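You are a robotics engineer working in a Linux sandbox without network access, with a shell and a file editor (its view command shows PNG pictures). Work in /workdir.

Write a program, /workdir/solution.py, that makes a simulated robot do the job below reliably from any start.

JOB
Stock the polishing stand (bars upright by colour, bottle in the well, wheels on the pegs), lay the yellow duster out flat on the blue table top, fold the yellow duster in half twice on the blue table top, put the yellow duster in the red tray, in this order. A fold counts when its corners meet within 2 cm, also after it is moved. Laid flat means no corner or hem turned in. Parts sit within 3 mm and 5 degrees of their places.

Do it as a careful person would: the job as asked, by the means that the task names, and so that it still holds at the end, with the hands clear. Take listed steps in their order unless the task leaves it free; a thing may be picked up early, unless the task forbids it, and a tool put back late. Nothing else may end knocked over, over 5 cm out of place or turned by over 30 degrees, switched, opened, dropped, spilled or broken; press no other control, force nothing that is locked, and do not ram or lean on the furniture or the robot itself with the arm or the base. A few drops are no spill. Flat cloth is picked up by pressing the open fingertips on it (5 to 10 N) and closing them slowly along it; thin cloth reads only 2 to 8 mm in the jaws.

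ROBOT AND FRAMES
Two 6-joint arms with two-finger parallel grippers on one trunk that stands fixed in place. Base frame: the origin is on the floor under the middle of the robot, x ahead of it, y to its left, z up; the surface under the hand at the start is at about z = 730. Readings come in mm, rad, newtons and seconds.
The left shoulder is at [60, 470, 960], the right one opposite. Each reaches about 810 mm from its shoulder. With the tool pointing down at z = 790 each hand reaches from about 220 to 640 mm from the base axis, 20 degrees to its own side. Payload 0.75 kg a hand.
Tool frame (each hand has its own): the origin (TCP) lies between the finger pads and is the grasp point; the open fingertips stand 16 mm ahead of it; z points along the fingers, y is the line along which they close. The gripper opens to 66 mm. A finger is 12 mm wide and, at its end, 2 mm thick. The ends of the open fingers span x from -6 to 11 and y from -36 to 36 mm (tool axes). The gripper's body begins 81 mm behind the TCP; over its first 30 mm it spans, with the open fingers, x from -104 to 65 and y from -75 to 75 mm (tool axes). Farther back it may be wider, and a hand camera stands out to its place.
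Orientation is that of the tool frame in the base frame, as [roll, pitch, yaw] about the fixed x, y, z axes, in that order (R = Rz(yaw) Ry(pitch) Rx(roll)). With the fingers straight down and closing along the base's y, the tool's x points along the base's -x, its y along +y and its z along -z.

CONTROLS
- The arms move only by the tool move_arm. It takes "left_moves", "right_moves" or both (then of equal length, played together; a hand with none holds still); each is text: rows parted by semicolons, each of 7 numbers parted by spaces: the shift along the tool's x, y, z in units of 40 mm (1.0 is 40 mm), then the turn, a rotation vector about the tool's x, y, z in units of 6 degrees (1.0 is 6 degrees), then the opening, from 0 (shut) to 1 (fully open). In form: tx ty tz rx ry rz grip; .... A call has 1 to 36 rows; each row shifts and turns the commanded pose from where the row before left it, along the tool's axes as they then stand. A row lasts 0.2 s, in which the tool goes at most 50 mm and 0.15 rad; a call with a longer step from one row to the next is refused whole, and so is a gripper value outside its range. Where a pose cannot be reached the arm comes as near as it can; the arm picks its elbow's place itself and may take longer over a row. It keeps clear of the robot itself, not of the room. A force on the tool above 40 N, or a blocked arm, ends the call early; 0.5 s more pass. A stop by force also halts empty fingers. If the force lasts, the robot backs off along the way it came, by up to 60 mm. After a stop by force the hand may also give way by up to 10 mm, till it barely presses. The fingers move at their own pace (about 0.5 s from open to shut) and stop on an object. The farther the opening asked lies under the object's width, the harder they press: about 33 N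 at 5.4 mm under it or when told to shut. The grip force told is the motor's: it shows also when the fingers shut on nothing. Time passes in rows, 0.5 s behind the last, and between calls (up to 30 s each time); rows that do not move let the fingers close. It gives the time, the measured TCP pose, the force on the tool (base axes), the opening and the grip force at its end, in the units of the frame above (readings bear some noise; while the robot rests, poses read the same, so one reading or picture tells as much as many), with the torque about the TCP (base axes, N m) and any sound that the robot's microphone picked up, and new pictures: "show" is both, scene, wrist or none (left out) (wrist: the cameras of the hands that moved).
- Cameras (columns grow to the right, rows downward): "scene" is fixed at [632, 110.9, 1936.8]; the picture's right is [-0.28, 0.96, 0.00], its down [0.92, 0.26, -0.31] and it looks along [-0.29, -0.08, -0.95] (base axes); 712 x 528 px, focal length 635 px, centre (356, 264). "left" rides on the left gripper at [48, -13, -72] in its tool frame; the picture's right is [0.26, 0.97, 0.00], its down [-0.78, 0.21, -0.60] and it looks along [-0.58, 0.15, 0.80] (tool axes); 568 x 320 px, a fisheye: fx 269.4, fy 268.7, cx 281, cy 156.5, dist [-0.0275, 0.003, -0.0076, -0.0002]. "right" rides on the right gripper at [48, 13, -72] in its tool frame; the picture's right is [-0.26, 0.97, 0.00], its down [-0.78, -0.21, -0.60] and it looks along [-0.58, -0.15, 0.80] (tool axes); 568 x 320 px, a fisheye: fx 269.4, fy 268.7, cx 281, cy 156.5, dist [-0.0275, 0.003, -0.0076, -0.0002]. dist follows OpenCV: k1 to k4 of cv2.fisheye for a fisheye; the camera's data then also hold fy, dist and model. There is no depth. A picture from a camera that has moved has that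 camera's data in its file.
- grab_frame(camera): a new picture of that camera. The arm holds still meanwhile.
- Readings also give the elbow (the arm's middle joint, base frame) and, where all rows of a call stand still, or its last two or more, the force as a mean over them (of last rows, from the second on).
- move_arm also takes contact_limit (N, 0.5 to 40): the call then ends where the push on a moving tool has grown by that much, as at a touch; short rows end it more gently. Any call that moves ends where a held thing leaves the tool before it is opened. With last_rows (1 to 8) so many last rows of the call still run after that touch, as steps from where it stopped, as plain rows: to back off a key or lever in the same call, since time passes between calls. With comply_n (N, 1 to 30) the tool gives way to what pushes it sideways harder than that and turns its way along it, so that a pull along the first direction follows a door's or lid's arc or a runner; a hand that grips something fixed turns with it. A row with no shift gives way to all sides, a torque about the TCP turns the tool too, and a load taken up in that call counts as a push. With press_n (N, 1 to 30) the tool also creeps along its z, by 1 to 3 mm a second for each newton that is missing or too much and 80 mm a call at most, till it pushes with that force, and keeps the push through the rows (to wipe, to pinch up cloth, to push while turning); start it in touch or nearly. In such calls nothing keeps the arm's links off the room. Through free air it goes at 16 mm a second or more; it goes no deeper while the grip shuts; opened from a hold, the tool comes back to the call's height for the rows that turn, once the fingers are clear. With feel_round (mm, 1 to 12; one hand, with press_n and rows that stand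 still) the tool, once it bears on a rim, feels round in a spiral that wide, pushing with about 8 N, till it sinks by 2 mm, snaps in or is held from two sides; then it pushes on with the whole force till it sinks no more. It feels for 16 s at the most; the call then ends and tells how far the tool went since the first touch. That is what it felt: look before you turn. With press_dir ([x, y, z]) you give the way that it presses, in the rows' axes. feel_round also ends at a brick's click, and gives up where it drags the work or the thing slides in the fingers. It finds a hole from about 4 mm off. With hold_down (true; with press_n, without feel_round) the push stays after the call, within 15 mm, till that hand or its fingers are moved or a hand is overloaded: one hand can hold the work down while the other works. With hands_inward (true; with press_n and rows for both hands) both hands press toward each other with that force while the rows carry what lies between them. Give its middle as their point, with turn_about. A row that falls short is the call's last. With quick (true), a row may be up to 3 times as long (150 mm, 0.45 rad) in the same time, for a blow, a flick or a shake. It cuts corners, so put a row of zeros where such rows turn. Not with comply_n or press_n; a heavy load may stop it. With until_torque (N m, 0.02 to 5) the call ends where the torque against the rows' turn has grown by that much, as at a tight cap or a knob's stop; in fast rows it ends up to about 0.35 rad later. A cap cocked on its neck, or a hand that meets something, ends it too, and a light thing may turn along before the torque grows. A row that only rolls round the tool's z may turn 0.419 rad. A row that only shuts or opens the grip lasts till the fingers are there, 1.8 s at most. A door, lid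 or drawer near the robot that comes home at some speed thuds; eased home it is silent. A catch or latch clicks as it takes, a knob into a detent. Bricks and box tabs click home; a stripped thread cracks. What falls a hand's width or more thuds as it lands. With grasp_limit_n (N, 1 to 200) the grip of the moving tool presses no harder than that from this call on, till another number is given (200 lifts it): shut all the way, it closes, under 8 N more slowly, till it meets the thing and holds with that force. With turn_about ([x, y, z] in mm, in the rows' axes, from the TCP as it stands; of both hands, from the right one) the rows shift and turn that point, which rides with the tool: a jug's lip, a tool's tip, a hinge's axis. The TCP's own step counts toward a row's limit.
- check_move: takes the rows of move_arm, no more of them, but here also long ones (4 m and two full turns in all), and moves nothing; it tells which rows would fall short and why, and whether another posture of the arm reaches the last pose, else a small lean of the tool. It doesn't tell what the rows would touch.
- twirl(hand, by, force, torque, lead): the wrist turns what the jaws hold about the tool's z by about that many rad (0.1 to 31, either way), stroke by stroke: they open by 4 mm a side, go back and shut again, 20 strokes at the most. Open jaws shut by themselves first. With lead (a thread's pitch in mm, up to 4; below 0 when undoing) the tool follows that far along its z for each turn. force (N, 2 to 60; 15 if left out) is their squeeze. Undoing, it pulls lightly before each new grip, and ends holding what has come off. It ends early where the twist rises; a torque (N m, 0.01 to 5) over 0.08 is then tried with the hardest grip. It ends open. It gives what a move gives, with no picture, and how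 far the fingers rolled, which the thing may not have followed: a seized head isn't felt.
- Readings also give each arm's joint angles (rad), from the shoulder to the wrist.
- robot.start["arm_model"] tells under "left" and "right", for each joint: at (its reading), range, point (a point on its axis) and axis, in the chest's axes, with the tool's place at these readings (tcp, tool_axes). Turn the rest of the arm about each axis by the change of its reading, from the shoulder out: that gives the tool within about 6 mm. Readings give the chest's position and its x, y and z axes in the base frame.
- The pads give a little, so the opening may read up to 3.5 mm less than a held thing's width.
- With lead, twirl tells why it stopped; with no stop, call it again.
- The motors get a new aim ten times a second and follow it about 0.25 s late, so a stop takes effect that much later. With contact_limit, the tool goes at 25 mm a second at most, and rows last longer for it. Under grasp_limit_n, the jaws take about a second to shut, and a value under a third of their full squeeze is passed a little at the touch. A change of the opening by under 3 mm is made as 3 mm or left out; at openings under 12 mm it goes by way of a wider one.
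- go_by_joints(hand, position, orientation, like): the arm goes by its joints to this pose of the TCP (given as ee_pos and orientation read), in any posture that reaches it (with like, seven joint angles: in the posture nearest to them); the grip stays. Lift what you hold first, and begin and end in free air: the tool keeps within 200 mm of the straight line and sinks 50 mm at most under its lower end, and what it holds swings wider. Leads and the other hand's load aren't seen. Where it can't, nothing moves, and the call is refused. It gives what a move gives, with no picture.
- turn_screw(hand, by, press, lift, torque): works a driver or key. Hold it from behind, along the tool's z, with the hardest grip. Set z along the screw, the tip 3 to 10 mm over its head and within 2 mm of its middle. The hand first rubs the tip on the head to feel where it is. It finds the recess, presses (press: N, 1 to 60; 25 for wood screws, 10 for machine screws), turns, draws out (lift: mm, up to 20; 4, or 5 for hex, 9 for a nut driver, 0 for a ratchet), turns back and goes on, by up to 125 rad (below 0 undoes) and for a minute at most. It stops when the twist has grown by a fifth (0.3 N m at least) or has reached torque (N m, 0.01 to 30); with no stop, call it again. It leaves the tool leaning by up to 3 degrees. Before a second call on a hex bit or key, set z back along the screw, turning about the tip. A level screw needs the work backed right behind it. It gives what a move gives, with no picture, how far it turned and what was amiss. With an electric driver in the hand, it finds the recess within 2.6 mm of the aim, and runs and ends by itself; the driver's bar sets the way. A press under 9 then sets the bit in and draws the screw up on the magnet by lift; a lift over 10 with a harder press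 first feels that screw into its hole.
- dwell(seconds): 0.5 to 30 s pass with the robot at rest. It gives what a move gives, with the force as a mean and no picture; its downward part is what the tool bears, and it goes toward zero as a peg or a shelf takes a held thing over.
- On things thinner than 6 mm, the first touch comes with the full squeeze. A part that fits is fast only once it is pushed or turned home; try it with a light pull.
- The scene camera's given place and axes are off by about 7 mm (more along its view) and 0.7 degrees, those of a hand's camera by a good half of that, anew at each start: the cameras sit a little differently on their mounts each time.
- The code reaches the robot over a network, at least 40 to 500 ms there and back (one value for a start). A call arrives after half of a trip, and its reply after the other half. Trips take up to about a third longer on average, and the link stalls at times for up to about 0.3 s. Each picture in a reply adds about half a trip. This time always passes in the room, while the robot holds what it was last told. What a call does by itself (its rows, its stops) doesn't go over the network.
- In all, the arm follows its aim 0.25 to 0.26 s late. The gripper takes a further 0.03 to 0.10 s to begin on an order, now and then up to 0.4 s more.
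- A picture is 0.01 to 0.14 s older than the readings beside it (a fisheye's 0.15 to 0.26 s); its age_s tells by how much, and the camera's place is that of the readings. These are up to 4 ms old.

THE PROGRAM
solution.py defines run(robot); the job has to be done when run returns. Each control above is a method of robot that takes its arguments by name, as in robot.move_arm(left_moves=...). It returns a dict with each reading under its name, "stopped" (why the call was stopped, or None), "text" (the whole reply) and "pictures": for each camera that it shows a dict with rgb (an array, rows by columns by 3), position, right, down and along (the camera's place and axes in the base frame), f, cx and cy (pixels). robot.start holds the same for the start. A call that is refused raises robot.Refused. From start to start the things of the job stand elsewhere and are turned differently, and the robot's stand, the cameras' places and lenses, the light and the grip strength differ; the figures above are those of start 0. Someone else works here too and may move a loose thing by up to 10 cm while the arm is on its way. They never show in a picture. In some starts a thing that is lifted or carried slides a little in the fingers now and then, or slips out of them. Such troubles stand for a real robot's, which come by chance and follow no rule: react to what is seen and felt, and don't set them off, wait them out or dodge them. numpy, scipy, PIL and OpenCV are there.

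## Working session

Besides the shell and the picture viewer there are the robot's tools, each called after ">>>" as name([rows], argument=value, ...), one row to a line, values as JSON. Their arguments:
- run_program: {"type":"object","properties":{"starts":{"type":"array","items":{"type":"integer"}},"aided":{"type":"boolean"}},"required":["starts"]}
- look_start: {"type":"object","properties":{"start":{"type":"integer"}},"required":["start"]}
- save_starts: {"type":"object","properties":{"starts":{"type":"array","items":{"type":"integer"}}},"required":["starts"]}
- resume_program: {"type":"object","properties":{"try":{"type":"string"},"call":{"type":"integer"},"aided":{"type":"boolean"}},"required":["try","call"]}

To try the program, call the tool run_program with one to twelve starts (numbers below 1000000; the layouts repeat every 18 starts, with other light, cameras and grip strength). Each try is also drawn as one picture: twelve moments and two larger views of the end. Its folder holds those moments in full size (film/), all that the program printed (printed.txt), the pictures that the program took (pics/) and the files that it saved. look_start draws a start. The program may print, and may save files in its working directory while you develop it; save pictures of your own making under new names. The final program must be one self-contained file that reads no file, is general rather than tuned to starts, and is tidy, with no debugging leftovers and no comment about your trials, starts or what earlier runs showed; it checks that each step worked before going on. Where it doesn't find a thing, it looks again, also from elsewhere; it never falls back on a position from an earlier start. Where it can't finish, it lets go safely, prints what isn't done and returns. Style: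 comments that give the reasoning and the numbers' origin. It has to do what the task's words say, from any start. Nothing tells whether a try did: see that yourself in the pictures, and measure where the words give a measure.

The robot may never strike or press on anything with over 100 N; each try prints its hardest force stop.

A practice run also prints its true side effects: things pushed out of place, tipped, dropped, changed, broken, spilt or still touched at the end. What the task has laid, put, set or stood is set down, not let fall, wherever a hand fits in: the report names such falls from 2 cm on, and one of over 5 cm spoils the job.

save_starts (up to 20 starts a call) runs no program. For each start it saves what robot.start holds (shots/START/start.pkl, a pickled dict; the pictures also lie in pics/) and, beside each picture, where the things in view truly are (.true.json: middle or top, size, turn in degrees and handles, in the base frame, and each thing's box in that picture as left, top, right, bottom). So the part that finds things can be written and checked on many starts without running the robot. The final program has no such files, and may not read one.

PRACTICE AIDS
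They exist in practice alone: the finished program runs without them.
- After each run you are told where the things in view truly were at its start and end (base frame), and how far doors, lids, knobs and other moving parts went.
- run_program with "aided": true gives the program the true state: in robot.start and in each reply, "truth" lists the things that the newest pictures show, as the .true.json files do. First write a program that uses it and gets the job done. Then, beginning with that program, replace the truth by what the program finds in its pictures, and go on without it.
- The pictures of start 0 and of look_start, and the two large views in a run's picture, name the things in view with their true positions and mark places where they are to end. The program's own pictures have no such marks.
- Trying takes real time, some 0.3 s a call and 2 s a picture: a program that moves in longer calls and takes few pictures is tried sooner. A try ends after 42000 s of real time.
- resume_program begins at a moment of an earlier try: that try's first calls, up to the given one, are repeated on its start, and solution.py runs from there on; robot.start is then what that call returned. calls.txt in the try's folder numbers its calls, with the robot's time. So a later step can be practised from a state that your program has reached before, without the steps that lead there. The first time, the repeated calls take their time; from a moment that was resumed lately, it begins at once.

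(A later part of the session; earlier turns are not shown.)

>>> resume_program(try="142_start89", call=359, aided=true)

```text
start 89: the program ran to its end; ended at 1048 s after 49 calls; force stops 0; side effects: none; picture: runs/162_start89/film.png
truly, at the start (base frame, mm): compound bar middle [407.0, -51.0, 766.0], turned -80.0 degrees; compound bar middle [421.0, -119.0, 766.0], turned -76.0 degrees; compound bar middle [377.0, 6.0, 766.0], turned -104.0 degrees; felt wheel middle [392.0, 130.0, 739.0], turned 67.0 degrees; felt wheel middle [311.0, -42.0, 739.0], turned -116.0 degrees; felt wheel middle [343.0, -187.0, 739.0], turned 129.0 degrees; polish bottle middle [435.0, -208.0, 770.0], turned -18.0 degrees; yellow duster middle [508.0, 230.0, 747.0], its own corners [[535.0, 212.0, 731.0], [530.0, 92.0, 731.0], [436.0, 222.0, 767.0], [556.0, 347.0, 731.0]], 30% lying open; blue table top top [492.0, 230.0, 730.0], turned 90.0 degrees; red tray top [450.0, 525.0, 734.0], turned 90.0 degrees; red tray middle [450.0, 525.0, 742.0], turned -90.0 degrees
truly, at the end (base frame, mm): compound bar middle [561.0, 9.0, 774.0], turned -90.0 degrees; compound bar middle [562.0, -51.0, 774.0], turned -90.0 degrees; compound bar middle [562.0, -112.0, 774.0], turned -89.0 degrees; felt wheel middle [500.0, -79.0, 747.0], turned 28.0 degrees; felt wheel middle [500.0, 4.0, 747.0], turned -77.0 degrees; felt wheel middle [500.0, -164.0, 747.0], turned 98.0 degrees; polish bottle middle [561.0, -180.0, 778.0], turned -14.0 degrees; yellow duster middle [460.0, 528.0, 738.0], its own corners [[531.0, 460.0, 746.0], [524.0, 455.0, 736.0], [528.0, 459.0, 736.0], [528.0, 462.0, 735.0]], 27% lying open; blue table top top [492.0, 230.0, 730.0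], turned 90.0 degrees; red tray top [450.0, 526.0, 734.0], turned 90.0 degrees; brown spares box left back ear middle [322.0, -645.0, 731.0], turned to 0.0 degrees (shut 90.0, open 0.0); brown spares box left lid wing middle [332.0, -535.0, 731.0], turned to 0.0 degrees (shut 90.0, open 0.0); brown spares box left side middle [322.0, -757.0, 731.0], turned to 0.0 degrees (shut 90.0, open 0.0); brown spares box back wall middle [428.0, -645.0, 731.0], turned to -0.0 degrees (shut 90.0, open 0.0); brown spares box lid middle [428.0, -538.0, 731.0], turned to 0.0 degrees (shut 90.0, open 0.0); brown spares box middle [428.0, -757.0, 731.0], turned 0.0 degrees
truly, parts that move: brown spares box left back ear turns from 90 (shut) to 0 (open) degrees: 0 at the start, 0 to 0 on the way, 0 at the end; brown spares box left lid wing turns from 90 (shut) to 0 (open) degrees: 0 at the start, 0 to 0 on the way, 0 at the end; brown spares box left side turns from 90 (shut) to 0 (open) degrees: 0 at the start, 0 to 0 on the way, 0 at the end; brown spares box back wall turns from 90 (shut) to 0 (open) degrees: -0 at the start, -0 to -0 on the way, -0 at the end; brown spares box lid turns from 90 (shut) to 0 (open) degrees: 0 at the start, 0 to 0 on the way, 0 at the end
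```

```bash
cd /workdir; dev/o.sh; dev/last.sh 9 3 0.8
```

```text
08:58
runs/162_start89
[359 JOB fr(w,c,a=dict(over=28,x=350,run=150),b=dict(side=69,inside=11),u=dict(sweep=0,over=1))
[369 pinched both 4.50 2.70
[372 tilts [np.float64(0.465141116195269),np.float64(59.93949535282304)]
[373 hung [[502,464,33],[537,438,43],[513,161,8],[503,171,2]] top 174.00
[373 jaws 2.20 2.70
[374 tilts [np.float64(0.37181808653899223),np.float64(40.00983885016249)]
[375 down [[467,453,13],[463,440,44],[482,164,5],[481,170,1]] top 62.00
[375 jaws 2.20 2.50
[380 = f1 [[68,142,5],[62,133,46],[69,-141,5],[69,-135,1]] top 46 GAP [(42,10),(7,6)] [148. 287.] short 7 fill 0.995 3 None
[380 spot [401.6 418.3] right [415.9 158.3] overhang 29.65
[380 clear [14,5,5] room 0.56
[382 under [1.7 0.8 1. ]
[384 flat grip 3.60 [-1.   4.8 30.1]
[386 held [[456,449,7],[455,447,51],[482,167,6],[481,172,1]] top 51.00
[386 jaws 3.60 49.70
[386 tips [400.6 423.1  30.1] deep 24.77
[386 room 0.59 p1 37
[388 apex [[447,360,119],[460,319,140],[482,169,6],[481,174,1]] top 143.00
[388 jaws 3.10 49.70
[388 room 0.13 35.74
[389 tips [-3.   3.1 15.8]
[391 tips [ 2.1 -3.  23.1]
[393 down [[466,209,51],[460,160,9],[482,168,5],[482,173,1]] top 51.00
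[393 jaws 3.20 49.70
[397 = f2 [[71,-67,17],[61,-70,1],[69,-56,2],[69,-51,1]] top 19 GAP [23 20] [149. 154.] short 8 fill 0.990 4 None
[403 held 3.80
[408 = tray [[72,-68,16],[65,-73,6],[69,-69,6],[69,-66,5]] top 22 GAP [13  9] [149. 150.] short 8 fill 0.999 1 None
```

View /workdir/v/a.png

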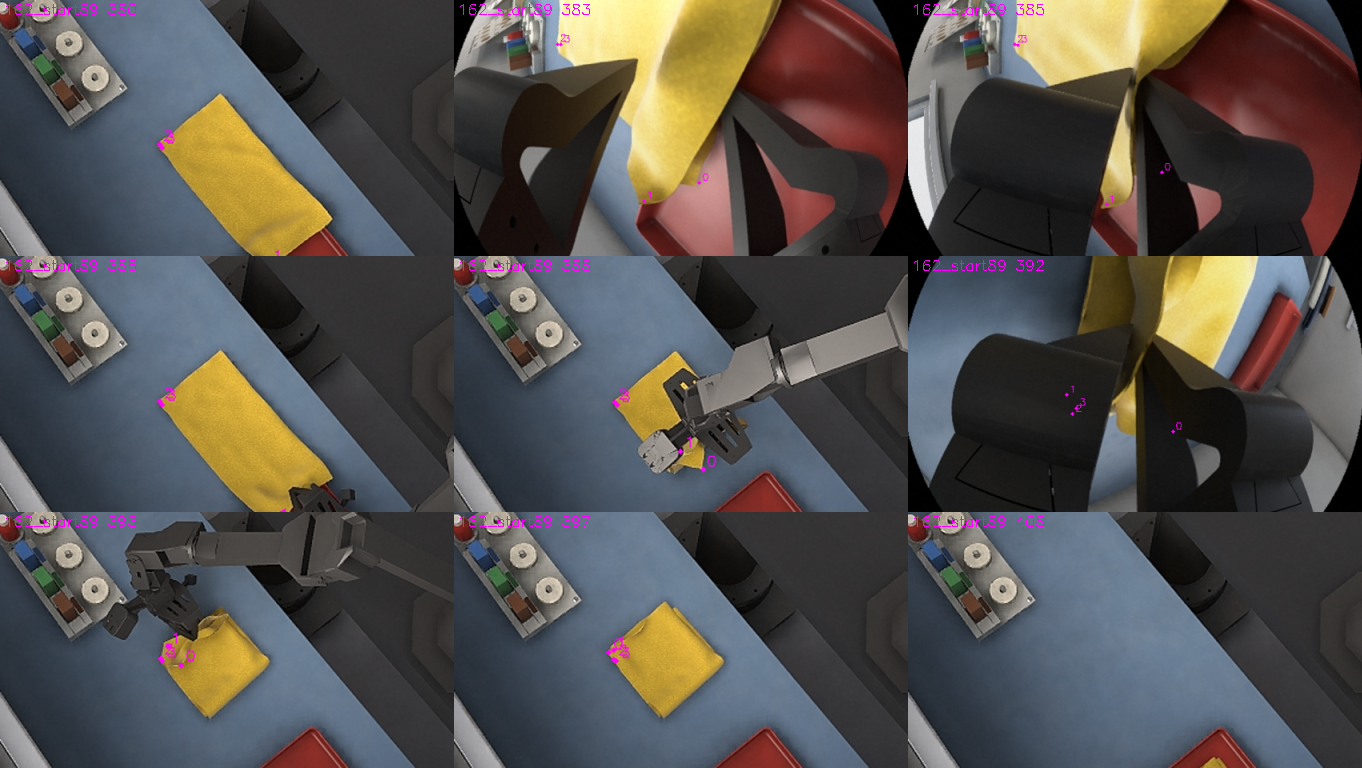

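```bash
cd /workdir; cp -r src src_old11; cat dev/hm.py; cat dev/fq.sh; cat dev/seq.py; python3 dev/seq.py 142; cat src/00_head.py | head -50
```

```text
"""python3 dev/hm.py run:n,n,n ... height maps"""
from off import *
def grain(v):
    g=np.log(v.rgb@np.array([.2,.5,.3],np.float32)+8); return cv2.GaussianBlur(g,(0,0),0.7)-cv2.GaussianBlur(g,(0,0),2.2)
def relief(views,centre,half=95,res=0.7,hs=np.arange(-4,44,1.0),win=4):
    g=np.arange(-half,half,res); XY=np.dstack(np.meshgrid(centre[0]+g,centre[1]+g,indexing='ij')); G=[np.dstack([grain(v).clip(-.04,.04),grown(v.painted('yellow'),-3)]).astype(np.float32) for v in views]; bl=lambda x: cv2.GaussianBlur(x,(0,0),win/res); S=[]
    for h in hs:
        P=np.dstack([XY,np.full(XY.shape[:2],730+h)]); W=[cv2.remap(a,v.project(P).astype(np.float32),None,cv2.INTER_LINEAR) for a,v in zip(G,views)]; num=den=0
        for a,b in itertools.combinations(W,2): m=a[...,1]*b[...,1]; num=num+a[...,0]*b[...,0]*m; den=den+(a[...,0]**2+b[...,0]**2)/2*m
        S.append(bl(num)/(bl(den)+2e-6))
    S=np.array(S); return XY,hs[S.argmax(0)],S.max(0)
if __name__=='__main__':
  ims=[]
  for arg in sys.argv[1:]:
    run,ns=arg.split(':'); V=[load('/workdir/runs/%s/v%03d.pkl'%(run,int(n))) for n in ns.split(',')]; t=[t for t in V[0].truth if t['name']=='yellow duster'][0]
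    XY,H,S=relief(V,np.mean(t['own_corners'],0)[:2]+(-65,72)); print(arg,np.percentile(S[60:-60,60:-60],[10,50,90]).round(2).tolist())
    im=(cv2.applyColorMap(np.clip((H+2)*8,0,255).astype(np.uint8),cv2.COLORMAP_TURBO)[...,::-1]*(S>0.3)[...,None]).astype(np.uint8).copy()
    dots(im,((np.array(t['own_corners'])[:,:2]-XY[0,0])/0.7)[:,::-1],r=2); ims.append(np.hstack([img(V[len(V)//2])[::-1,::-1],cv2.resize(im,(320,320))]))
  show(ims,1,0.8)
#!/bin/sh
# compact fold log of a run
cd /workdir; for d in runs/$1_start*; do echo "## ${d#*start}"; grep -E '\] (= |LOST (fold|into|swivel|face|even)|PARAMS|Trace|pinched both)' $d/out.txt | sed -E 's/ [0-9]+s [0-9]+w\]//; s/^\[//; s/, /,/g; s/fold_first/F1/; s/fold_second/F2/; s/into_tray/TR/; s/swivel/SW/; s/face_tray/FT/; s/even_out/EO/; s/ fill 0?/ /; s/short /s/; s/pinched both/pb/; s/\. +/ /g;s/\.\]/]/' | awk '/PARAMS|pb/{printf "%s ", $0; next}{print}'; done
"""seq.py run: the spreading moves with the area after each"""
import sys,glob,re
for d in sorted(glob.glob('/workdir/runs/%s_*'%sys.argv[1]),key=lambda d:int(d.split('start')[-1])):
    out=[];t=open(d+'/out.txt').read()
    for l in t.split('\n'):
        m=re.search(r'RECT \[.*?\] +\[.*?\] ([\d.]+)',l)
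        if m: out.append('%d'%round(100*(float(m.group(1))/292)**2))
        m=re.search(r'DOING (\S+)',l)
        if m: out.append(m.group(1)[-1])
        if '] LOST' in l: out.append('!')
        if '] FLAT' in l: out.append(' FLAT')
    print(d.split('start')[-1],''.join(out))
72 29T35W51W56T47W39T46W71L99 FLAT27T25T30T30R31W61W93I94F83I82L99I99 FLAT27T26R26W30
73 29T48W97I97L!96I96L!29T37T28T39W!41W98I98 FLAT28T40T65L98 FLAT27T23W47W!48L52T27T32
74 31T49T51W50T50T!49T41T42R42W40T44W97I97L96I96O60I60L98I99 FLAT27T20T24T42T34T43T36T50R52W97I98 FLAT26
75 30T43R43W65T40T41T62T38R39W35T39T40T56T44T59T84L99 FLAT!52T44R45T35T36T32R34T62W74F!73I73F!72I72W84F38I38R39I39W50T41
76 29T52W86I87L!88I88L85I86O42I43W86I86L!77R68T40T40T40T50T31T29T44W57L91I92L!95I95L92I93O!95I94L92I92F83I83L97I97
77 29T39W!39R39T45W62L100 FLAT29T42W34T43T36T41T46T57T35W51T58W60W58T40T38W56T33T42W75W96I97
78 24T46W60F78I77W98I97L!47T54R54T52T39T32T48T47T54T51T57T51T44T35W69T39W57L!58W69T37W58F57I58W95I97 FLAT50T45T43
80 31T34W!34W63L52T48W!48W!49T56W!59T65L98I98L98I100 FLAT!!49T31T29T31T31T30T52T59T58T55T45T44T25T50
82 26T39T34T46T36T38T45T34T!28T!28T!27T!27T!26T!21T!19T!17T!15T!14T!13T!13T!12T!11T!11T!10T!9T!28T44W71T53T46T38T29T56T35T43T36T33T31T40T44T32T33T32T32T33T35T41T34T29T31T35T29
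84 27T45T38T39T49W!51W!52T54T50T38T29T44T46T54T59T54T41T52T47W88I89L93I95O60L98 FLAT
89 28T56T41T38W68F!67T68R70L99I99 FLAT!96I98 FLAT34T42R42T55W76F!34I35T42R41W40T51T44T55T37T42T44T30T39T36T30
97 30T45T47W63L101 FLAT28T24R26W73W99 FLAT26T24T38T34T34T42W75W76L95I96 FLAT27
"""Stock the polishing stand, spread the duster, fold it twice and put it in the tray.

Lengths are mm, angles rad, poses in the base frame unless a name says otherwise.
"""
import copy
import itertools

import cv2
import numpy as np
from scipy.ndimage import gaussian_filter1d, map_coordinates
from scipy.optimize import least_squares
from scipy.spatial.transform import Rotation

TABLE_Z = 730.0
TABLE_HALF = np.array([240.0, 500.0])
PLATFORM_X, PLATFORM_Z = 182.0, 836.0   # front edge and top of the slab that carries the arms
TIP = 16.0                              # the fingertips stand this far ahead of the TCP
FULL_OPEN = 66.0
UP = np.array([0.0, 0.0, 1.0])
DOWN = np.diag([-1.0, 1.0, -1.0])       # fingers down, closing along y, hand camera on the robot's side
DEG = np.pi / 180


class Failed(Exception):
    """A step could not be done."""


def rot_z(angle):
    c, s = np.cos(angle), np.sin(angle)
    return np.array([[c, -s, 0.0], [s, c, 0.0], [0.0, 0.0, 1.0]])


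def rot_y(angle):
    c, s = np.cos(angle), np.sin(angle)
    return np.array([[c, 0.0, s], [0.0, 1.0, 0.0], [-s, 0.0, c]])


def rot(vector):
    return cv2.Rodrigues(np.asarray(vector, float))[0]


def rotvec(matrix):
    return Rotation.from_matrix(matrix).as_rotvec()


def wrap(angle, period=2 * np.pi):
    return (angle + period / 2) % period - period / 2


def unit(vector):
```

```bash
cd /workdir; cat src/50_stock.py
```

```text
# ---------------------------------------------------------------- stocking the stand

SYMMETRIES = {"bar": [np.eye(3), np.diag([-1, -1, 1]), np.diag([1, -1, -1]), np.diag([-1, 1, -1])],
              "bottle": [rot_z(k * 15 * DEG) for k in range(24)]}
SYMMETRIES["wheel"] = SYMMETRIES["bottle"]
# N. The plastic bottle gets a light grip; a wheel needs a firm one, or the peg's top tips it in the jaws.
SQUEEZE = {"bar": 28.0, "bottle": 20.0, "wheel": 40.0}


class Grip:
    """A way to hold a kind of part: `tool` is the tool's pose in the part's frame."""

    def __init__(self, kind, heading, lean):
        # The fingers cross the part's axis at `cross` and end `beyond` it: high on a bar and clear of
        # the rack, on the bottle's straight side, and with 3 mm to spare under them on a wheel.
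        cross, beyond = {"bar": (23.0, 12.0), "bottle": (2.0, 12.0), "wheel": (1.5, 5.5)}[kind]
        if lean < -40 * DEG:
            beyond = 5.0                # these grips are for a fallen part, which lies low
        R = hand_turn(heading, lean)
        self.tool = Pose(cross * UP + R @ (-TIP_X, 0, beyond - TIP), R)
        self.width = np.ptp(SHAPES[kind] @ R[:, 1])
        self.opening = min(FULL_OPEN, self.width + 16)
        self.square = abs(np.sin(2 * heading)) < 0.1


# Leaning forward lengthens the reach. A fallen part is stood up by leaning from +42 to -48 degrees.
LEANS = np.radians([0, 8, 16, 24, 31, 37, 42, 46, 50, -12, -24, -36, -48, -90])
# Where a bar's faces can't be got at, it is taken across a diagonal and moved into the open.
DIAGONAL = np.arctan2(11, 17)
GRIPS = {kind: [Grip(kind, heading, lean) for lean in LEANS for heading in headings]
         for kind, headings in (("bar", (0, np.pi / 2, DIAGONAL, -DIAGONAL)), ("bottle", [0]), ("wheel", [0]))}


def hovering(tool, height):
    """The tool drawn back along the fingers till their tips are so high over the table."""
    tips = tool((TIP_X, 0, TIP))[2] - TABLE_Z
    return tool.backed(max(0.0, height - tips) / -tool.R[2, 2])


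class Seat:
    """A part's place. `rim` is how far over it the part meets the pocket, well or peg."""

    def __init__(self, colour, pose, rim=0.0):
        self.colour, self.pose, self.rim = colour, pose, rim


class Stocker(Pilot):

    def tag_colours(self):
        """The colour of each pocket's tag."""
        order = max(itertools.permutations(range(3)), key=lambda order: self.tag_votes[range(3), order].sum())
        return [BAR_COLOURS[k] for k in order]

    def seats(self):
        """Bars, bottle, wheels. The far seats come first, so that no filled one is in the hand's way."""
        def seat(colour, xy, top):
            return Seat(colour, self.stand * Pose((*xy, PLATE_TOP - SHAPES[KINDS[colour]][:, 2].min())), top - PLATE_TOP)

        def far_first(seats):
            return sorted(seats, key=lambda seat: -norm(seat.pose.p - self.right.shoulder))

        return (far_first([seat(colour, pocket, RACK_TOP) for colour, pocket in zip(self.tag_colours(), POCKETS)])
                + [seat("red", WELL, RACK_TOP)] + far_first([seat("grey", peg, PEG_TOP) for peg in PEGS]))

    def merit(self, arm, tool, opening, underside, columns):
        """How well a hand fits at a pose, and the gap that it leaves to other things; None if it can't be there."""
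        if abs(tool.R[2, 1]) > 0.2 or tool.R[2, 2] > -0.55 or arm.room(tool) < 0:
            return None
        hover = hovering(tool, FLIGHT)
        room = min(arm.room(pose) for pose in (tool, hover, tool.raised(FLIGHT)))
        points = hand_points(opening)
        floor = np.maximum(underside, TABLE_Z + PLATE_TOP * self.on_stand(tool(points), 1))
        if room < 0 or (tool(points)[:, 2] - floor).min() < 2 or tool(HAND_BODY)[:, 2].min() < underside + 12:
            return None
        gap = min(columns.clearance(pose(points)) for pose in (tool, tool.toward(hover, 0.5), hover))
        q = arm.solve(tool)
        lean = np.arccos(min(1.0, -tool.R[2, 2]))
        return min(gap, 14) + 30 * min(room, 0.2) - 7 * lean - 2 * abs(q[3]) - 1.5 * abs(q[5]), gap

    def holds(self, part, pose, spare, least, among=None):
        """For each arm and grip, or for those `among`, the best tool pose at a part's pose, with a gap of at least `least`."""
        columns, best = self.obstacles(part), {}
        underside = pose(SHAPES[part.kind])[:, 2].min()
        for (arm, grip), turn in itertools.product(among or itertools.product(self.arms, GRIPS[part.kind]), SYMMETRIES[part.kind]):
            tool = pose * Pose(R=turn) * grip.tool
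            merit = self.merit(arm, tool, min(grip.width + spare, FULL_OPEN), underside, columns)
            if merit and merit[1] >= least and merit[0] > best.get((arm, grip), (-99,))[0]:
                best[arm, grip] = merit[0], tool
        return best

    def free_spots(self, part):
        """Places on the table where a part can be set down to be taken anew, the roomiest nearby first."""
        columns, spots = self.obstacles(part), []
        for x, y in itertools.product(range(-190, 120, 40), range(-440, 200, 40)):
            spot = self.table((x, y, 0))
            gap = min(columns.clearance(spot[None]), norm(self.heap - spot).min(initial=999))
            if gap > 55 and not self.on_stand(spot, 45) and norm(spot - self.tray.p) > TRAY_HALF:
                spots.append((min(gap, 110) - 0.08 * norm(spot - part.pose.p), spot[:2]))
        return [spot for _, spot in sorted(spots, key=lambda pair: -pair[0])[:30]]

    def plan(self, part, seat):
        """The next carry on the way to the seat: arm, grip, the tool's pose at both ends, and the goal."""
        def carry(picks, puts, goal):
            common = [key for key in picks if key in puts and (key[1].square or goal is not seat)]
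            if common:
                key = max(common, key=lambda key: picks[key][0] + puts[key][0] + 30 * key[1].square)
                return (*key, picks[key][1], puts[key][1], goal)
            return None

        for least in (7.0, 2.0):
            picks, finals = self.holds(part, part.pose, 16, least), self.holds(part, seat.pose, 8, least)
            if carry(picks, finals, seat):
                return carry(picks, finals, seat)
            # No one grip suits both ends: go by way of a free spot, turning the part or standing it up.
            yaws = self.stand.yaw + np.radians((0, 90, 45, 135) if part.kind == "bar" else [0])
            spots = self.free_spots(part) if picks and finals else []
            for spot, yaw in itertools.product(spots, yaws):
                stop = Seat(part.colour, resting(part.kind, *spot, yaw))
                first = carry(picks, self.holds(part, stop.pose, 16, 10.0, picks), stop)
                if first and carry(self.holds(part, stop.pose, 16, 10.0, finals), finals, seat):
                    return first
            for spot in [] if part.upright else spots:
                standing = self.holds(part, resting(part.kind, *spot), 16, 10.0)
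                for yaw in np.radians(range(0, 360, 45)) if standing else ():
                    stop = Seat(part.colour, Pose(at(spot, part.pose.p[2] - TABLE_Z), rot_z(yaw) @ part.pose.R))
                    first = carry(picks, self.holds(part, stop.pose, 16, 10.0, picks), stop)
                    if first and carry(self.holds(part, stop.pose, 16, 10.0, standing), standing, stop):
                        return first
        return None

    def inspect(self, spot):
        """Look at a spot of the table with the nearer hand's camera."""
        arm = min(self.arms, key=lambda arm: norm(arm.shoulder - spot))
        for yaw, lean in ((0, 0), (0, 25), (70, 0), (-70, 0), (130, 0), (-130, 0)):
            pose = self.viewpoint(arm, spot, np.arctan2(*(spot - arm.shoulder)[1::-1]) + yaw * DEG, lean * DEG, 200)
            if pose:
                self.park(self.other(arm))
                self.fly(arm, pose, opening=FULL_OPEN)
                self.notice(self.look(arm))
                return

    def search(self, colour, closely):
        """Look for loose parts of a colour: from above, then with the hands out of the way, then with them."""
        def found():
            return [part for part in self.loose if part.colour == colour]

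        self.notice(self.look())
        if not found():
            self.park()
            self.notice(self.look())
        for y, x in itertools.product(range(-400, 401, 160), (-150, 60)):
            if not found():
                self.inspect(self.table((x, y, 0)))
        for part in found():
            if closely or not part.upright:     # from above, a fallen part and a standing one may look alike
                self.inspect(part.pose.p)
        return found()

    def pick(self, arm, part, grip, tool):
        """Take a part. Returns it as last seen, or None if it isn't where the plan had it or isn't gripped."""
        self.park(self.other(arm))
        top = part.points[:, 2].max() - TABLE_Z
        self.fly(arm, hovering(tool, FLIGHT + 10), opening=FULL_OPEN)
        for height in (top + 14, 0):
            view = self.look(arm)
            near = [new for new in (self.notice(view) if height else []) if new.colour == part.colour
                    and norm(new.pose.p - part.pose.p) < 15]
            seen = near[0] if near else tracked(view, part)
            turns = [rotvec(seen.pose.R @ turn @ part.pose.R.T) for turn in SYMMETRIES[part.kind]] if seen else [UP]
            turn = min(turns, key=norm) * (part.kind == "bar" or not part.upright)
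            self.loose = [other for other in self.loose if other is not part and other is not seen] + [seen] * bool(seen)
            if not seen or norm(turn) > 15 * DEG:
                note("pick: not seen or turned", part.colour, turn)
                self.go(arm, hovering(tool, FLIGHT + 10))
                return None
            note("pick: seen", part.colour, seen.match, seen.pose.p - part.pose.p, turn[2] / DEG)
            turn = rot_z(turn[2])
            tool, part = Pose(seen.pose.p + turn @ (tool.p - part.pose.p), turn @ tool.R), seen
            if height:
                self.go(arm, hovering(tool, height), speed=15, opening=grip.opening)
        self.go(arm, tool.backed(8), speed=10)
        self.go(arm, tool, speed=5)
        self.hold_still({arm: 0}, 2, grasp_limit_n=SQUEEZE[part.kind])
        note("pick: shut", arm.width, grip.width, arm.pose.p - tool.p)
        if not (-7 if grip.square else -25) < arm.width - grip.width < 2.5:
            self.hold_still({arm: grip.opening})
            self.go(arm, hovering(tool, FLIGHT + 10), speed=15)
            return None
        return part

    def held_pose(self, view, part, held):
        """Where the part sits in the tool frame, given where it last sat; None if the picture doesn't tell.

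        Between the jaws it can slide along the tool's x and z, and turn about y.
        """
        view, hand, shape = copy.copy(view), view.arm.pose, COLOURED[part.kind]
        view.clear = view.clear.copy()
        for colour, (_, y) in zip(self.tag_colours(), POCKETS):
            if colour == part.colour:   # the tag would pass for a piece of the bar
                view.cover(self.stand(box_points(*TAG_X, y - TAG_HALF, y + TAG_HALF, RACK_TOP, RACK_TOP)), 6)

        def slid(start):
            return lambda v: hand * Pose(v[:3], rot(v[3:])) * start

        def spread(mm, degrees):
            return mm, 0.7, mm, 0.7 * DEG, degrees * DEG, 0.7 * DEG

        down = -hand.R[2] * (1, 0, 1)
        starts = [Pose(slide * down + (x, 0, 0), rot_y(turn * DEG)) * held for slide, x, turn in
                  ((0, 0, 0), (5, 0, 0), (11, 0, 0), (3, 5, 0), (0, -5, 0), (-7, 0, 0), (18, 0, 0), (26, 0, 0), (2, 0, 10), (2, 0, -10))]
        near = grown(view.silhouette(hand(held(SHAPES[part.kind]))), 50) & view.clear
        outlines = [Outline(view, blob) for blob, _ in itertools.islice(patches(view, part.colour, near), int(part.kind != "wheel"))]
        starts[1:1] = [hand.inv() * outline.fit(shape, slid(held), spread(10, 15)) for outline in outlines]
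        best, score = None, 0.35
        for start in starts:
            pose, share = sharpened(view, part.kind, slid(start), spread(3, 2), (7, 4, 2, 2))
            # Edges of the background can fit a pose as well, so a larger change has to fit better.
            sits = hand.inv() * pose
            share -= min(0.15, norm(sits.p - held.p) / 80 + norm(rotvec(sits.R @ held.R.T)) / 2)
            if share > score and all(outline.match(pose(shape)) > 0.7 for outline in outlines):
                best, score = sits, share
            if score > 0.7:
                break
        note("held", score, best and (best.p - held.p, rotvec(best.R @ held.R.T) / DEG))
        return best

    def stand_shift(self, view, hidden):
        """What carries the stand from its calibrated place to where this picture has it."""
        for body in [hidden] + [part.points for part in self.seated + self.loose]:
            view.cover(body, 4)
        guess = self.seen_from(view, "stand")
        x, hits, sought = fit_edges(view, STAND_EDGES, lambda x: guess.moved(x[:3], x[3:]),
                                    [2.0] * 3 + [0.3 * DEG] * 3, (6, 4, 2, 2))
        note("stand shift", hits, sought, x[:3], x[3:] / DEG)
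        if hits < max(25, 0.5 * sought):
            return Pose()
        return view.pose * guess.moved(x[:3], x[3:]).inv() * self.stand.inv()

    def lower(self, arm, tool, rim):
        """Take the held part down to where the tool is at `tool`. True if it gets there."""
        def over():
            return arm.pose.p[2] - tool.p[2]

        def aside():
            return norm((arm.pose.p - tool.p)[:2])

        # Each call starts from the measured pose, so short steps take out the joints' lag. They all
        # go down: after a step up the shoulder would stick while the wrist swings the part outward.
        self.go(arm, tool.raised(rim + 15), speed=10)
        while over() > rim + 4.5 and arm.width > 10:
            before = over()
            if self.play({arm: [tool.raised(before - 4.0)]}) or (over() > before - 0.3 and arm.force[2] > 20):
                return False
        note("entry", arm.pose.p - tool.raised(rim).p)
        if aside() > 5 or arm.width < 10:
            return False
        self.press(arm, 4, over())
        if over() > rim - 6 > 0 and aside() < 4 and arm.width > 10:
            self.hold_still({arm: 0}, 3, press_n=5, press_dir=list(arm.aim_R.T @ -UP), feel_round=4)
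            note("felt", arm.pose.p - tool.p)
        if 2.5 < over() < max(rim - 6, 10) and arm.width > 10:
            self.press(arm, 10, over())
        note("down", arm.pose.p - tool.p)
        return over() < max(5.0, 0.3 * rim) and aside() < 6 and arm.width > 10

    def refuge(self, arm, part, held):
        """A place to set the held part down: upright in a free spot, else back where it came from."""
        columns = self.obstacles()
        for spot, yaw in itertools.product(self.free_spots(part), np.radians(range(0, 360, 30))):
            pose = resting(part.kind, *spot, yaw)
            merit = self.merit(arm, pose * held.inv(), FULL_OPEN, TABLE_Z, columns)
            if merit and merit[1] > 5 and arm.room(pose * held.inv()) > 0.05:
                return Seat(part.colour, pose)
        return Seat(part.colour, part.pose)

    def put(self, arm, part, grip, tool, seat):
        """Carry the part just gripped to a seat and leave it there. False if it has to be found anew."""
        held, aim = grip.tool.inv(), tool * grip.tool.inv()
        shape = SHAPES[part.kind]
        held = Pose(arm.pose.inv()(part.pose.p) * (1, 0, 1), held.R)
        self.loose = [other for other in self.loose if other is not part]
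        # Straight up, unless something stands so close that the part is better drawn out along the fingers.
        here, columns = arm.pose, self.obstacles()
        gaps = [columns.clearance(pose(held(shape))) for pose in (here.raised(30), here.backed(30))]
        self.go(arm, here.raised(FLIGHT) if gaps[0] > min(8.0, gaps[1]) else here.backed(FLIGHT), speed=20)
        for tries_left in range(5, -1, -1):
            # A part that has turned in the jaws may have put its seat out of reach.
            if tries_left == 1 or arm.room(aim * held.inv()) < -0.04:
                seat = self.refuge(arm, part, held)
                aim = seat.pose
            # From back along the fingers the camera has both the part and the stand in view.
            tool = aim * held.inv()
            if arm.width > 10:
                self.fly(arm, tool.backed((seat.rim + 32) / -tool.R[2, 2]), held(shape))
            if arm.width < 10:
                note("dropped")
                self.hold_still({arm: FULL_OPEN})
                self.park(arm)
                return False
            view = self.look(arm)
            held = self.held_pose(view, part, held) or held
            shift = self.stand_shift(view, arm.pose(held(shape))) if seat.rim else Pose()
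            tool = shift * aim * held.inv()
            if tries_left and arm.room(aim * held.inv()) < -0.04:
                continue
            self.go(arm, Pose(at(tool.p, arm.pose.p[2] - TABLE_Z), tool.R), speed=15)
            if self.lower(arm, tool, seat.rim) or not tries_left:
                break
            self.go(arm, tool.raised(seat.rim + 32), speed=10)
        self.hold_still({arm: min(FULL_OPEN, grip.width + (8 if seat.rim else 16))}, 2)
        self.go(arm, hovering(tool, aim(shape)[:, 2].max() - TABLE_Z + 20), speed=10)
        self.go(arm, hovering(tool, FLIGHT + 10), opening=FULL_OPEN)
        placed = Part(part.colour, aim)
        if seat.rim and tracked(self.look(arm), Part(part.colour, shift * aim)):
            self.seated.append(placed)
            return True
        if not seat.rim:
            self.loose.append(placed)
        return False

    def fill(self, seat):
        """Bring a part to its seat. False if none can be got at, or none stays there."""
        trouble = False
        for _ in range(8):
            plans = [(part, self.plan(part, seat)) for part in self.search(seat.colour, trouble)]
            plans = [(part, plan) for part, plan in plans if plan]
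            if not plans and trouble:
                break
            trouble = True
            if not plans:
                continue
            part, (arm, grip, pick, put, goal) = max(plans, key=lambda pair: pair[1][4] is seat)
            note("PLAN", part.colour, part.pose.p, arm.name, "lean", np.arccos(-pick.R[2, 2]) / DEG, "width", grip.width, "direct", goal is seat)
            part = self.pick(arm, part, grip, pick)
            if part and self.put(arm, part, grip, put, goal):
                return True
        return False

    def empty_seats(self):
        return [seat for seat in self.seats() if all(norm(part.pose.p - seat.pose.p) > 10 for part in self.seated)]

    def check_stand(self):
        """Forget the seated parts that no close picture shows at their places."""
        missing = self.seated
        for yaw, lean in ((0, 0), (50, 10), (-45, 0), (25, 30), (80, 25), (10, -20)):
            pose = self.viewpoint(self.right, self.stand.p, yaw * DEG, lean * DEG, 170)
            if missing and pose:
                self.fly(self.right, pose, opening=FULL_OPEN)
                view = self.look(self.right)
                missing = [part for part in missing if not tracked(view, part)]
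        note("STAND MISSING", [part.colour for part in missing])
        self.seated = [part for part in self.seated if part not in missing]

    def stock(self):
        """Fill the empty seats, and make sure that all parts sit in the end."""
        for _ in range(3):
            # A fallen part may be hemmed in by others, so its seat is tried again whenever another is filled.
            for _ in self.seats():
                if not any(self.fill(seat) for seat in self.empty_seats()):
                    break
            self.check_stand()
            self.park()
            if not self.empty_seats():
                return
        raise Failed("the stand lacks: " + ", ".join(KINDS[seat.colour] for seat in self.empty_seats()))
```

```bash
cd /workdir; cat > src/80_fold.py <<'E'
# ---------------------------------------------------------------- folding, and the tray
#
# A pinch on the table gets only the top layer. So the doubled duster is laid with its left end on the tray's rim,
# where a finger can get under it, and the second fold leaves a bulge that serves the same purpose.

HALF = SIDE / 2
SPINE_SPAN = 46.0                       # a pinch this wide bends the duster sharply where the first fold is to be
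IN_JAWS = 13.0                          # so much of that fold's bend stands in the jaws
# How far before their end, and how high, the fingertips go as they lay the doubled duster. The hems touch down on a
# shallow ramp, so that the table sweeps curled corners open. Then comes the arc that keeps a dragging chain just taut.
DOUBLE_LAY = [(155, HALF + 14), (155, HALF - 7), (94, 110), (61, 81), (28, 48), (3, 23), (0, 20)]
OVERHANG = 24.0                         # enough for a grip; more would sag into the tray
RAMP_LOSS = 2.0                         # what the ramp up to the rim takes of the length, less the hems' roundness
SCOOP = 19.0                            # a finger that goes deeper under the packet pushes its layers along
GAPE = 40.0


def gliding(arm, stations, speed):
    """A path from where a hand stands through stations. Each has a point for the fingertips and, in degrees,
    the heading, the lean, and how far the fingers trail behind as the hand goes to its left."""
    heading, pitch, back = Rotation.from_matrix(arm.pose.R @ DOWN).as_euler("ZXY", degrees=True)
    rows = paced([(*tips(arm), heading, -back, -pitch), *((*point, *angles) for point, *angles in stations)], speed)
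    return [tips_at(row[:3], *row[3:] * (DEG, DEG, -DEG)) for row in rows[1:]]


def levelled(pose, point):
    """A hand that leans as at this pose, but with its jaws level and its fingertips at a point."""
    heading, _, back = Rotation.from_matrix(pose.R @ DOWN).as_euler("ZXY")
    return tips_at(point, heading, -back)


def gaping(shut, width, way=UP):
    """The pose at which only the finger on the side `way` has moved to open the jaws to a width."""
    return shut.moved(width / 2 * shut.R[:, 1] * np.sign(shut.R[:, 1] @ way))


K = dict(side=69, over=-2, dR=-2, low=20, spy=False)  # dbg


class Folder(Spreader):

    def rim_before(self, point):
        """The nearest point of the outer edge of the tray's rim along the lane."""
        return self.tray((self.tray.inv()(at(point, 0))[0], -TRAY_HALF, 0))[:2]

    def fold_first(self, cloth):
        """Lift the duster by its middle line, so that the halves hang down evenly and no corner is bent in the jaws.
        Then draw it onto the table toward the robot, with the hems trailing."""
        _, ahead, _ = cloth.frame()
        corners = cloth.quad()
        right, left = (corners[np.argsort(side * corners @ left_of(ahead))[:2]].mean(0) for side in (1, -1))
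        across = unit(left - right)
        centre, width = cloth.chord((left + right) / 2, across, 24)
        pair = self.best_pair(*(self.pinch_options(arm, centre + (side * (width / 2 - 13) + 2) * across, across, (0,), SPINE_SPAN)
                                for arm, side in zip(self.arms, (1, -1))))
        if not pair:
            self.slide(cloth, -angle_of(ahead), self.bed - (5, 8))
            raise Lost
        # The slack that the duster lay with is drawn out, so that the fold runs straight between the hands.
        apart = self.pinch_both(*pair[1:], SPINE_SPAN, together=True) + np.clip(0.7 * (SIDE - width), 0, 6)
        goals = {arm: arm.pose.raised(TABLE_Z + 32 - tips(arm)[2]) for arm in self.arms}
        for _ in range(2):              # the aims have crept under the table top, so the first call falls short
            self.bear({arm: line(arm.pose, goal, 10) for arm, goal in goals.items()})
        x = max(PLATFORM_X + 135, self.tray.p[0] - TRAY_HALF + 5)
        end, here = np.array([x, self.rim_before((x + 60, 0))[1] + OVERHANG + RAMP_LOSS - HALF]), (tips(self.left) + tips(self.right)) / 2
        points = [at(here, 70), at(here, HALF + 26), *(at(end + step * X, height + TRAY_RIM / 2) for step, height in DOUBLE_LAY)]
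        self.carry_both(points[:4], apart, 15, slope=TRAY_RIM / apart)
        if K["spy"]: peek(self, "hung")  # dbg
        self.carry_both(points[4:], apart, 22, slope=TRAY_RIM / apart)
        # The rear fingers stay while the jaws open, and then stroke down what stood in them.
        widths = (13.0, 32.0, 50.0)
        self.play({arm: [arm.pose.moved((-width / 2, 0, 0)) for width in widths] for arm in self.arms}, dict.fromkeys(self.arms, widths))
        self.play({arm: through([arm.pose, *(levelled(arm.pose, at(tips(arm)[:2] - 28 * X, floor + height)) for height in (12, 70))], 10)
                   for arm, floor in zip(self.arms, (TRAY_RIM, 0))})

    def strip_ends(self, cloth):
        """The point at which the strip's middle line crosses the rim, and its right end. Both are taken from the
        open edge, on which the corners lie."""
        middle, ahead, _ = cloth.frame()
        left = left_of(ahead)
        on_rim = middle + (self.rim_before(middle) - middle) @ left * left
        crossing = cloth_in(cloth.view, TRAY_RIM + 4).edge(on_rim, ahead, 8) - K["side"] * ahead
        return crossing, cloth.edge(cloth.edge(middle - (HALF - 26) * left, ahead, 15) - K["side"] * ahead, -left, 40)

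    def overhang(self, cloth):
        return SIDE - RAMP_LOSS - norm(np.subtract(*self.strip_ends(cloth)))

    def fold_second(self, cloth):
        """Take both layers flat between the fingers where they overhang the rim, and lay that end on the other."""
        arm, (crossing, right) = self.left, self.strip_ends(cloth)
        ahead = cloth.frame()[1]
        left, heading = left_of(ahead), angle_of(ahead)

        def hand(inside, height, width):
            return gaping(tips_at(at(crossing + inside * left, height), heading, 0, -45 * DEG), max(width, 6))

        note("overhang", self.overhang(cloth), "skew", (crossing - right) @ ahead)
        self.fly(arm, hand(45, 80, GAPE), opening=GAPE)
        self.go(arm, hand(45, 12, GAPE), hand(14, 9, GAPE), speed=12)
        widths = closing(GAPE, 7)
        self.play({arm: [hand(11, np.interp(width, (13, GAPE), (TRAY_RIM + 3, 9)), width) for width in widths]}, {arm: widths})
        self.check_hold(arm)
        # The end may sag, so the length of the duster tells better than the picture how deep the grip is.
        held = tips(arm)[:2]
        depth, skew = SIDE - RAMP_LOSS - (held - right) @ left, (crossing - right) @ ahead
        hinge = right + (held - crossing) @ ahead * ahead + HALF * left
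        radius, goal = HALF - depth + K["dR"], at(hinge - (HALF - depth + K["over"]) * left, K["low"])
        # The fingers turn with the end as far as the arm's reach allows, lest they crease it.
        last = max(pitch for pitch in range(-30, 41, 2) if pitch == -30 or arm.room(tips_at(goal - (0, 25, 0), heading, 0, pitch * DEG)) > 0.02)
        note("grip", arm.width, "depth", depth, "last", last)
        stations = [(at(hinge + radius * np.cos(angle * DEG) * left + skew * max(0.0, 1 - angle / 70) * ahead,
                        radius * np.sin(angle * DEG) + LAYER * (1 + angle / 90)), heading / DEG, 0, np.interp(angle, (40, 90, 130), (45, 0, -last)))
                    for angle in (25, 45, 70, 90, 115, 140, 160)]
        self.bear({arm: gliding(arm, stations + [(goal, heading / DEG, 0, -last)], 14)})
        note("laid", arm.width, tips(arm) - goal)
        if K["spy"]: peek(self, "down")  # dbg
        # The finger under the end is drawn out, and the other one strokes the end down.
        opened, out = [gaping(arm.pose, width, np.r_[left, 0]) for width in (13, 20)], np.r_[-left, 0]
        self.play({arm: opened}, {arm: (13, 20)})
        self.go(arm, arm.pose.moved(24 * out + (goal[2] - K["low"] + 15 - tips(arm)[2] + 10 * np.sin(last * DEG)) * UP), arm.pose.moved(28 * out + 50 * UP), speed=10)

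    def into_tray(self, cloth):
        """Take the packet by its second fold, which bulges so that a slanting finger slides under it, and draw it
        over the rim into the tray. Hung up, its layers would shift on each other."""
        arm, (middle, ahead, size) = self.left, cloth.frame()
        out, widths = np.r_[left_of(ahead), 0], closing(GAPE, 7)
        # Any lower, the fingertip would stick on the table.
        shut = tips_at(at(middle, 4.5) + (size[1] / 2 - SCOOP) * out, angle_of(ahead), -8 * DEG, -38 * DEG)
        before = gaping(shut, GAPE).moved((SCOOP + 10) * out)
        note("scoop", arm.room(before), arm.room(shut), self.obstacles().clearance(before(hand_points(40))), self.obstacles().clearance(shut(hand_points(6))))
        self.fly(arm, before.raised(60), opening=GAPE)
        self.go(arm, before.raised(4), speed=15)
        self.settle({arm: before})
        self.go(arm, gaping(shut, GAPE), speed=6)
        self.play({arm: [gaping(shut, max(width, 6)) for width in widths]}, {arm: widths})
        note("held", arm.width)
        self.check_hold(arm)
        way, heading = self.tray.R[:2, 1], self.tray.yaw / DEG
        end = self.tray.p[:2] + (HALF / 2 - SCOOP + 10) * way
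        stations = [(at(tips(arm)[:2] + 12 * way, 40), angle_of(ahead) / DEG, -8, 38)]
        stations += [(at(end - step * way, height), heading, -8, trail)
                     for step, height, trail in ((170, 70, 30), (70, 70, 28), (15, 36, 28), (0, 15, 25))]
        self.bear({arm: gliding(arm, stations, 14)})
        self.let_go(arm)

    def in_tray(self, cloth):
        return np.abs(self.tray.inv()(np.c_[cloth.outline, np.zeros(len(cloth.outline))])[:, :2]).max() < TRAY_HALF

    def fold_and_stow(self, cloth):
        """Take the flat duster through both folds and into the tray. False if it has to be spread anew."""
        # Each step with the height at which the outline then lies, and the test that it has to pass.
        steps = [(self.fold_first, 2 * LAYER, lambda cloth: cloth.folded(SIDE) and abs(self.overhang(cloth) - OVERHANG - 4) < 16),
                 (self.fold_second, 3 * LAYER, lambda cloth: cloth.folded(HALF)),
                 (self.into_tray, 3 * LAYER + TRAY_FLOOR, lambda cloth: cloth.folded(HALF) and self.in_tray(cloth))]
        as_before = lambda cloth: cloth.flat(BLUNT + 4)
        for step, height, worked in steps:
            for _ in range(4):
                try:
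                    step(cloth)
                except Lost:
                    note("LOST", step.__name__, [l.split(", in ")[1] for l in traceback.format_exc().split("\n") if ", in " in l][1:])
                    pass
                self.release()
                cloth = self.duster(height)
                report(self, step.__name__, cloth, worked(cloth))  # dbg
                if worked(cloth) or not as_before(cloth):
                    break
            if not worked(cloth):
                return False
            as_before = worked
        return True
E
python3 - <<'E'
s=open('/workdir/src/60_hands.py').read()
s=s.replace('side * K["drag"] * rot_z','side * 0.6 * rot_z')
s=s.replace('fling=(), leans=None, slope=0.0):','fling=(), slope=0.0):')
s=s.replace('''and side by side. With `toe` they turn the ends of what they hold away from the robot. They lean apart
        as far as they have to, or by `leans`."""''','''and side by side, the line between them rising to the left by the angle `slope`. With `toe` they turn
        the ends of what they hold away from the robot."""''')
s=s.replace('least_lean(span) if leans is None else leans[int(side < 0)], self','least_lean(span), self')
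open('/workdir/src/60_hands.py','w').write(s)
s=open('/workdir/src/55_cloth.py').read()
a=s.index('    def end(self, way'); b=s.index('    def chord(')
s=s[:a]+s[b:]
s=s.replace('''    def nearest(self, point):''','''    def edge(self, point, way, half_width):
        """Where that extent ends."""
        middle, length = self.chord(point, way, half_width)
        return middle + length / 2 * way

    def nearest(self, point):''')
open('/workdir/src/55_cloth.py','w').write(s)
s=open('/workdir/src/70_duster.py').read()
s=s.replace('def slide(self, cloth, angle, goal, height=0.0):','def slide(self, cloth, angle, goal):')
a=s.index('        if height:                      # folded'); b=s.index('        for lean in np.array([0, 9, -9')
s=s[:a]+s[b:]
s=s.replace('(goal - cloth.middle), height / 2)','(goal - cloth.middle), 0)')
open('/workdir/src/70_duster.py','w').write(s)
E
./b.sh main_k5; cat dev/tv.py; grep -n -E "DOING|LOST|CLOTH|pinched" runs/142_start82/out.txt | sed -E 's/ [0-9]+s [0-9]+w\]//; s/, /,/g' | cut -c1-170 | sed -n 18,50p
```

```text
"""python3 dev/tv.py cols res x0,x1 half_y run:nums ... : top views centred on the cloth, true corners marked"""
import sys,re,os; sys.path.insert(0,'/workdir/dev')
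from off import *
def topview(v,res,hx,hy,h=2,centre=None):
    t=[t for t in v.truth or [] if t['name']=='yellow duster']
    c=np.array(t[0]['own_corners']) if t else None
    m=cloth_in(v).frame()[0] if centre is None else centre
    xs=np.arange(-hx,hx,res)+m[0]; ys=np.arange(-hy,hy,res)+m[1]
    P=np.stack([*np.meshgrid(xs,ys,indexing='ij'),np.full((len(xs),len(ys)),730.+h)],-1)
    px=v.project(P).astype(np.float32)
    im=cv2.remap(v.rgb.astype(np.uint8),px[...,0],px[...,1],cv2.INTER_CUBIC)
    if t and not os.environ.get('NOMARK'):
        for k,p in enumerate(c):
            q=v.lift(v.project(np.array(p)),h); u=(int((q[1]-ys[0])/res),int((q[0]-xs[0])/res))
            cv2.circle(im,u,2,(255,0,255),-1); cv2.putText(im,'%d:%d'%(k,p[2]-730),(u[0]+4,u[1]-3),0,.35,(255,0,255),1)
    return im
if __name__=='__main__':
    ims=[];labels=[]; res=float(sys.argv[2]); hx,hy=map(float,sys.argv[3].split(','))
    for a in sys.argv[4:]:
        run,nums=a.split(':')
        for d in sorted(glob.glob('/workdir/runs/%s'%run) or glob.glob('/workdir/runs/%s*'%run)):
            have=[int(f.split('/v')[-1][:-4]) for f in glob.glob(d+'/v*.pkl')]
            if nums.startswith('tag='):
                ns=[int(l[1:].split()[0]) for l in open(d+'/out.txt') if re.search(r'\] (= )?(%s)\b'%nums[4:].replace(',','|'),l)]
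                ns=sorted(set(max(h for h in have if h<=n) for n in ns))
            else: ns=sorted(have) if nums=='all' else [int(n) for n in nums.split(',')]
            for n in ns:
                v=load(d+'/v%03d.pkl'%n)
                if v.name!='scene': continue
                labels.append(d.split('start')[-1]+' %d'%n); ims.append(topview(v,res,hx,hy))
    show(ims,int(sys.argv[1]),1,labels)
159:[303 pinched left [ 4.  -3.8  3.7] [-4.8  1.6  9. ] 3.40
160:[309 SPREAD? CLOTH [[369,-107,7],[377,156,6],[570,259,6],[399,38,15]] top 24.00 open 0.46
163:[309 DOING TTTTTTT
165:[314 pinched left [ 3.6 -4.8  3.6] [-2.5  1.6  8.4] 8.40
166:[320 SPREAD? CLOTH [[487,110,1],[506,192,1],[499,157,1],[386,45,1]] top 49.00 open 0.35
169:[320 DOING TTTTTTTT
172:[325 pinched left [ 2.  -2.9  3.8] [-0.1  0.3  3.5] 11.80
175:[327 LOST TTTTTTTT! ['<lambda>','trail','lay_trail','carry','bear']
180:[333 SPREAD? CLOTH [[553,86,1],[414,89,1],[471,97,4],[554,76,1]] top 61.00 open 0.29
183:[333 DOING TTTTTTTT!T
190:[338 pinched left [ 71.8 167.3 159. ] [ 8.5 -4.6  4.5] 35.70
191:[338 LOST TTTTTTTT!T! ['<lambda>','trail','pinch','check_hold']
193:[340 SPREAD? CLOTH [[553,86,1],[414,89,1],[471,97,4],[554,76,1]] top 61.00 open 0.29
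196:[340 DOING TTTTTTTT!T!T
203:[345 pinched left [ 68.8 151.2 159.3] [ 2.6 -1.5 -0.3] 42.60
204:[345 LOST TTTTTTTT!T!T! ['<lambda>','trail','pinch','check_hold']
206:[347 SPREAD? CLOTH [[553,86,1],[414,89,1],[471,97,4],[554,76,1]] top 61.00 open 0.29
209:[347 DOING TTTTTTTT!T!T!T
216:[352 pinched left [ 23.2 127.2 162.1] [ 9.9 -5.9  4.2] 30.00
217:[352 LOST TTTTTTTT!T!T!T! ['<lambda>','trail','pinch','check_hold']
219:[354 SPREAD? CLOTH [[553,86,1],[414,89,1],[471,97,4],[554,76,1]] top 61.00 open 0.29
222:[354 DOING TTTTTTTT!T!T!T!T
229:[359 pinched left [175.4 119.9 161.8] [ 9.1 -5.1  4.9] 30.00
230:[359 LOST TTTTTTTT!T!T!T!T! ['<lambda>','trail','pinch','check_hold']
232:[361 SPREAD? CLOTH [[553,86,1],[414,89,1],[471,97,4],[554,76,1]] top 61.00 open 0.29
235:[361 DOING TTTTTTTT!T!T!T!T!T
242:[366 pinched left [ 32.7 134.4 170.2] [-5.2  3.6 -3.2] 30.00
243:[366 LOST TTTTTTTT!T!T!T!T!T! ['<lambda>','trail','pinch','check_hold']
245:[368 SPREAD? CLOTH [[553,86,1],[414,89,1],[471,97,4],[554,76,1]] top 61.00 open 0.29
248:[368 DOING TTTTTTTT!T!T!T!T!T!T
255:[373 pinched left [149.1 102.6 167. ] [ 9.4 -6.2  4.4] 30.00
256:[373 LOST TTTTTTTT!T!T!T!T!T!T! ['<lambda>','trail','pinch','check_hold']
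258:[375 SPREAD? CLOTH [[553,86,1],[414,89,1],[471,97,4],[554,76,1]] top 61.00 open 0.29
```

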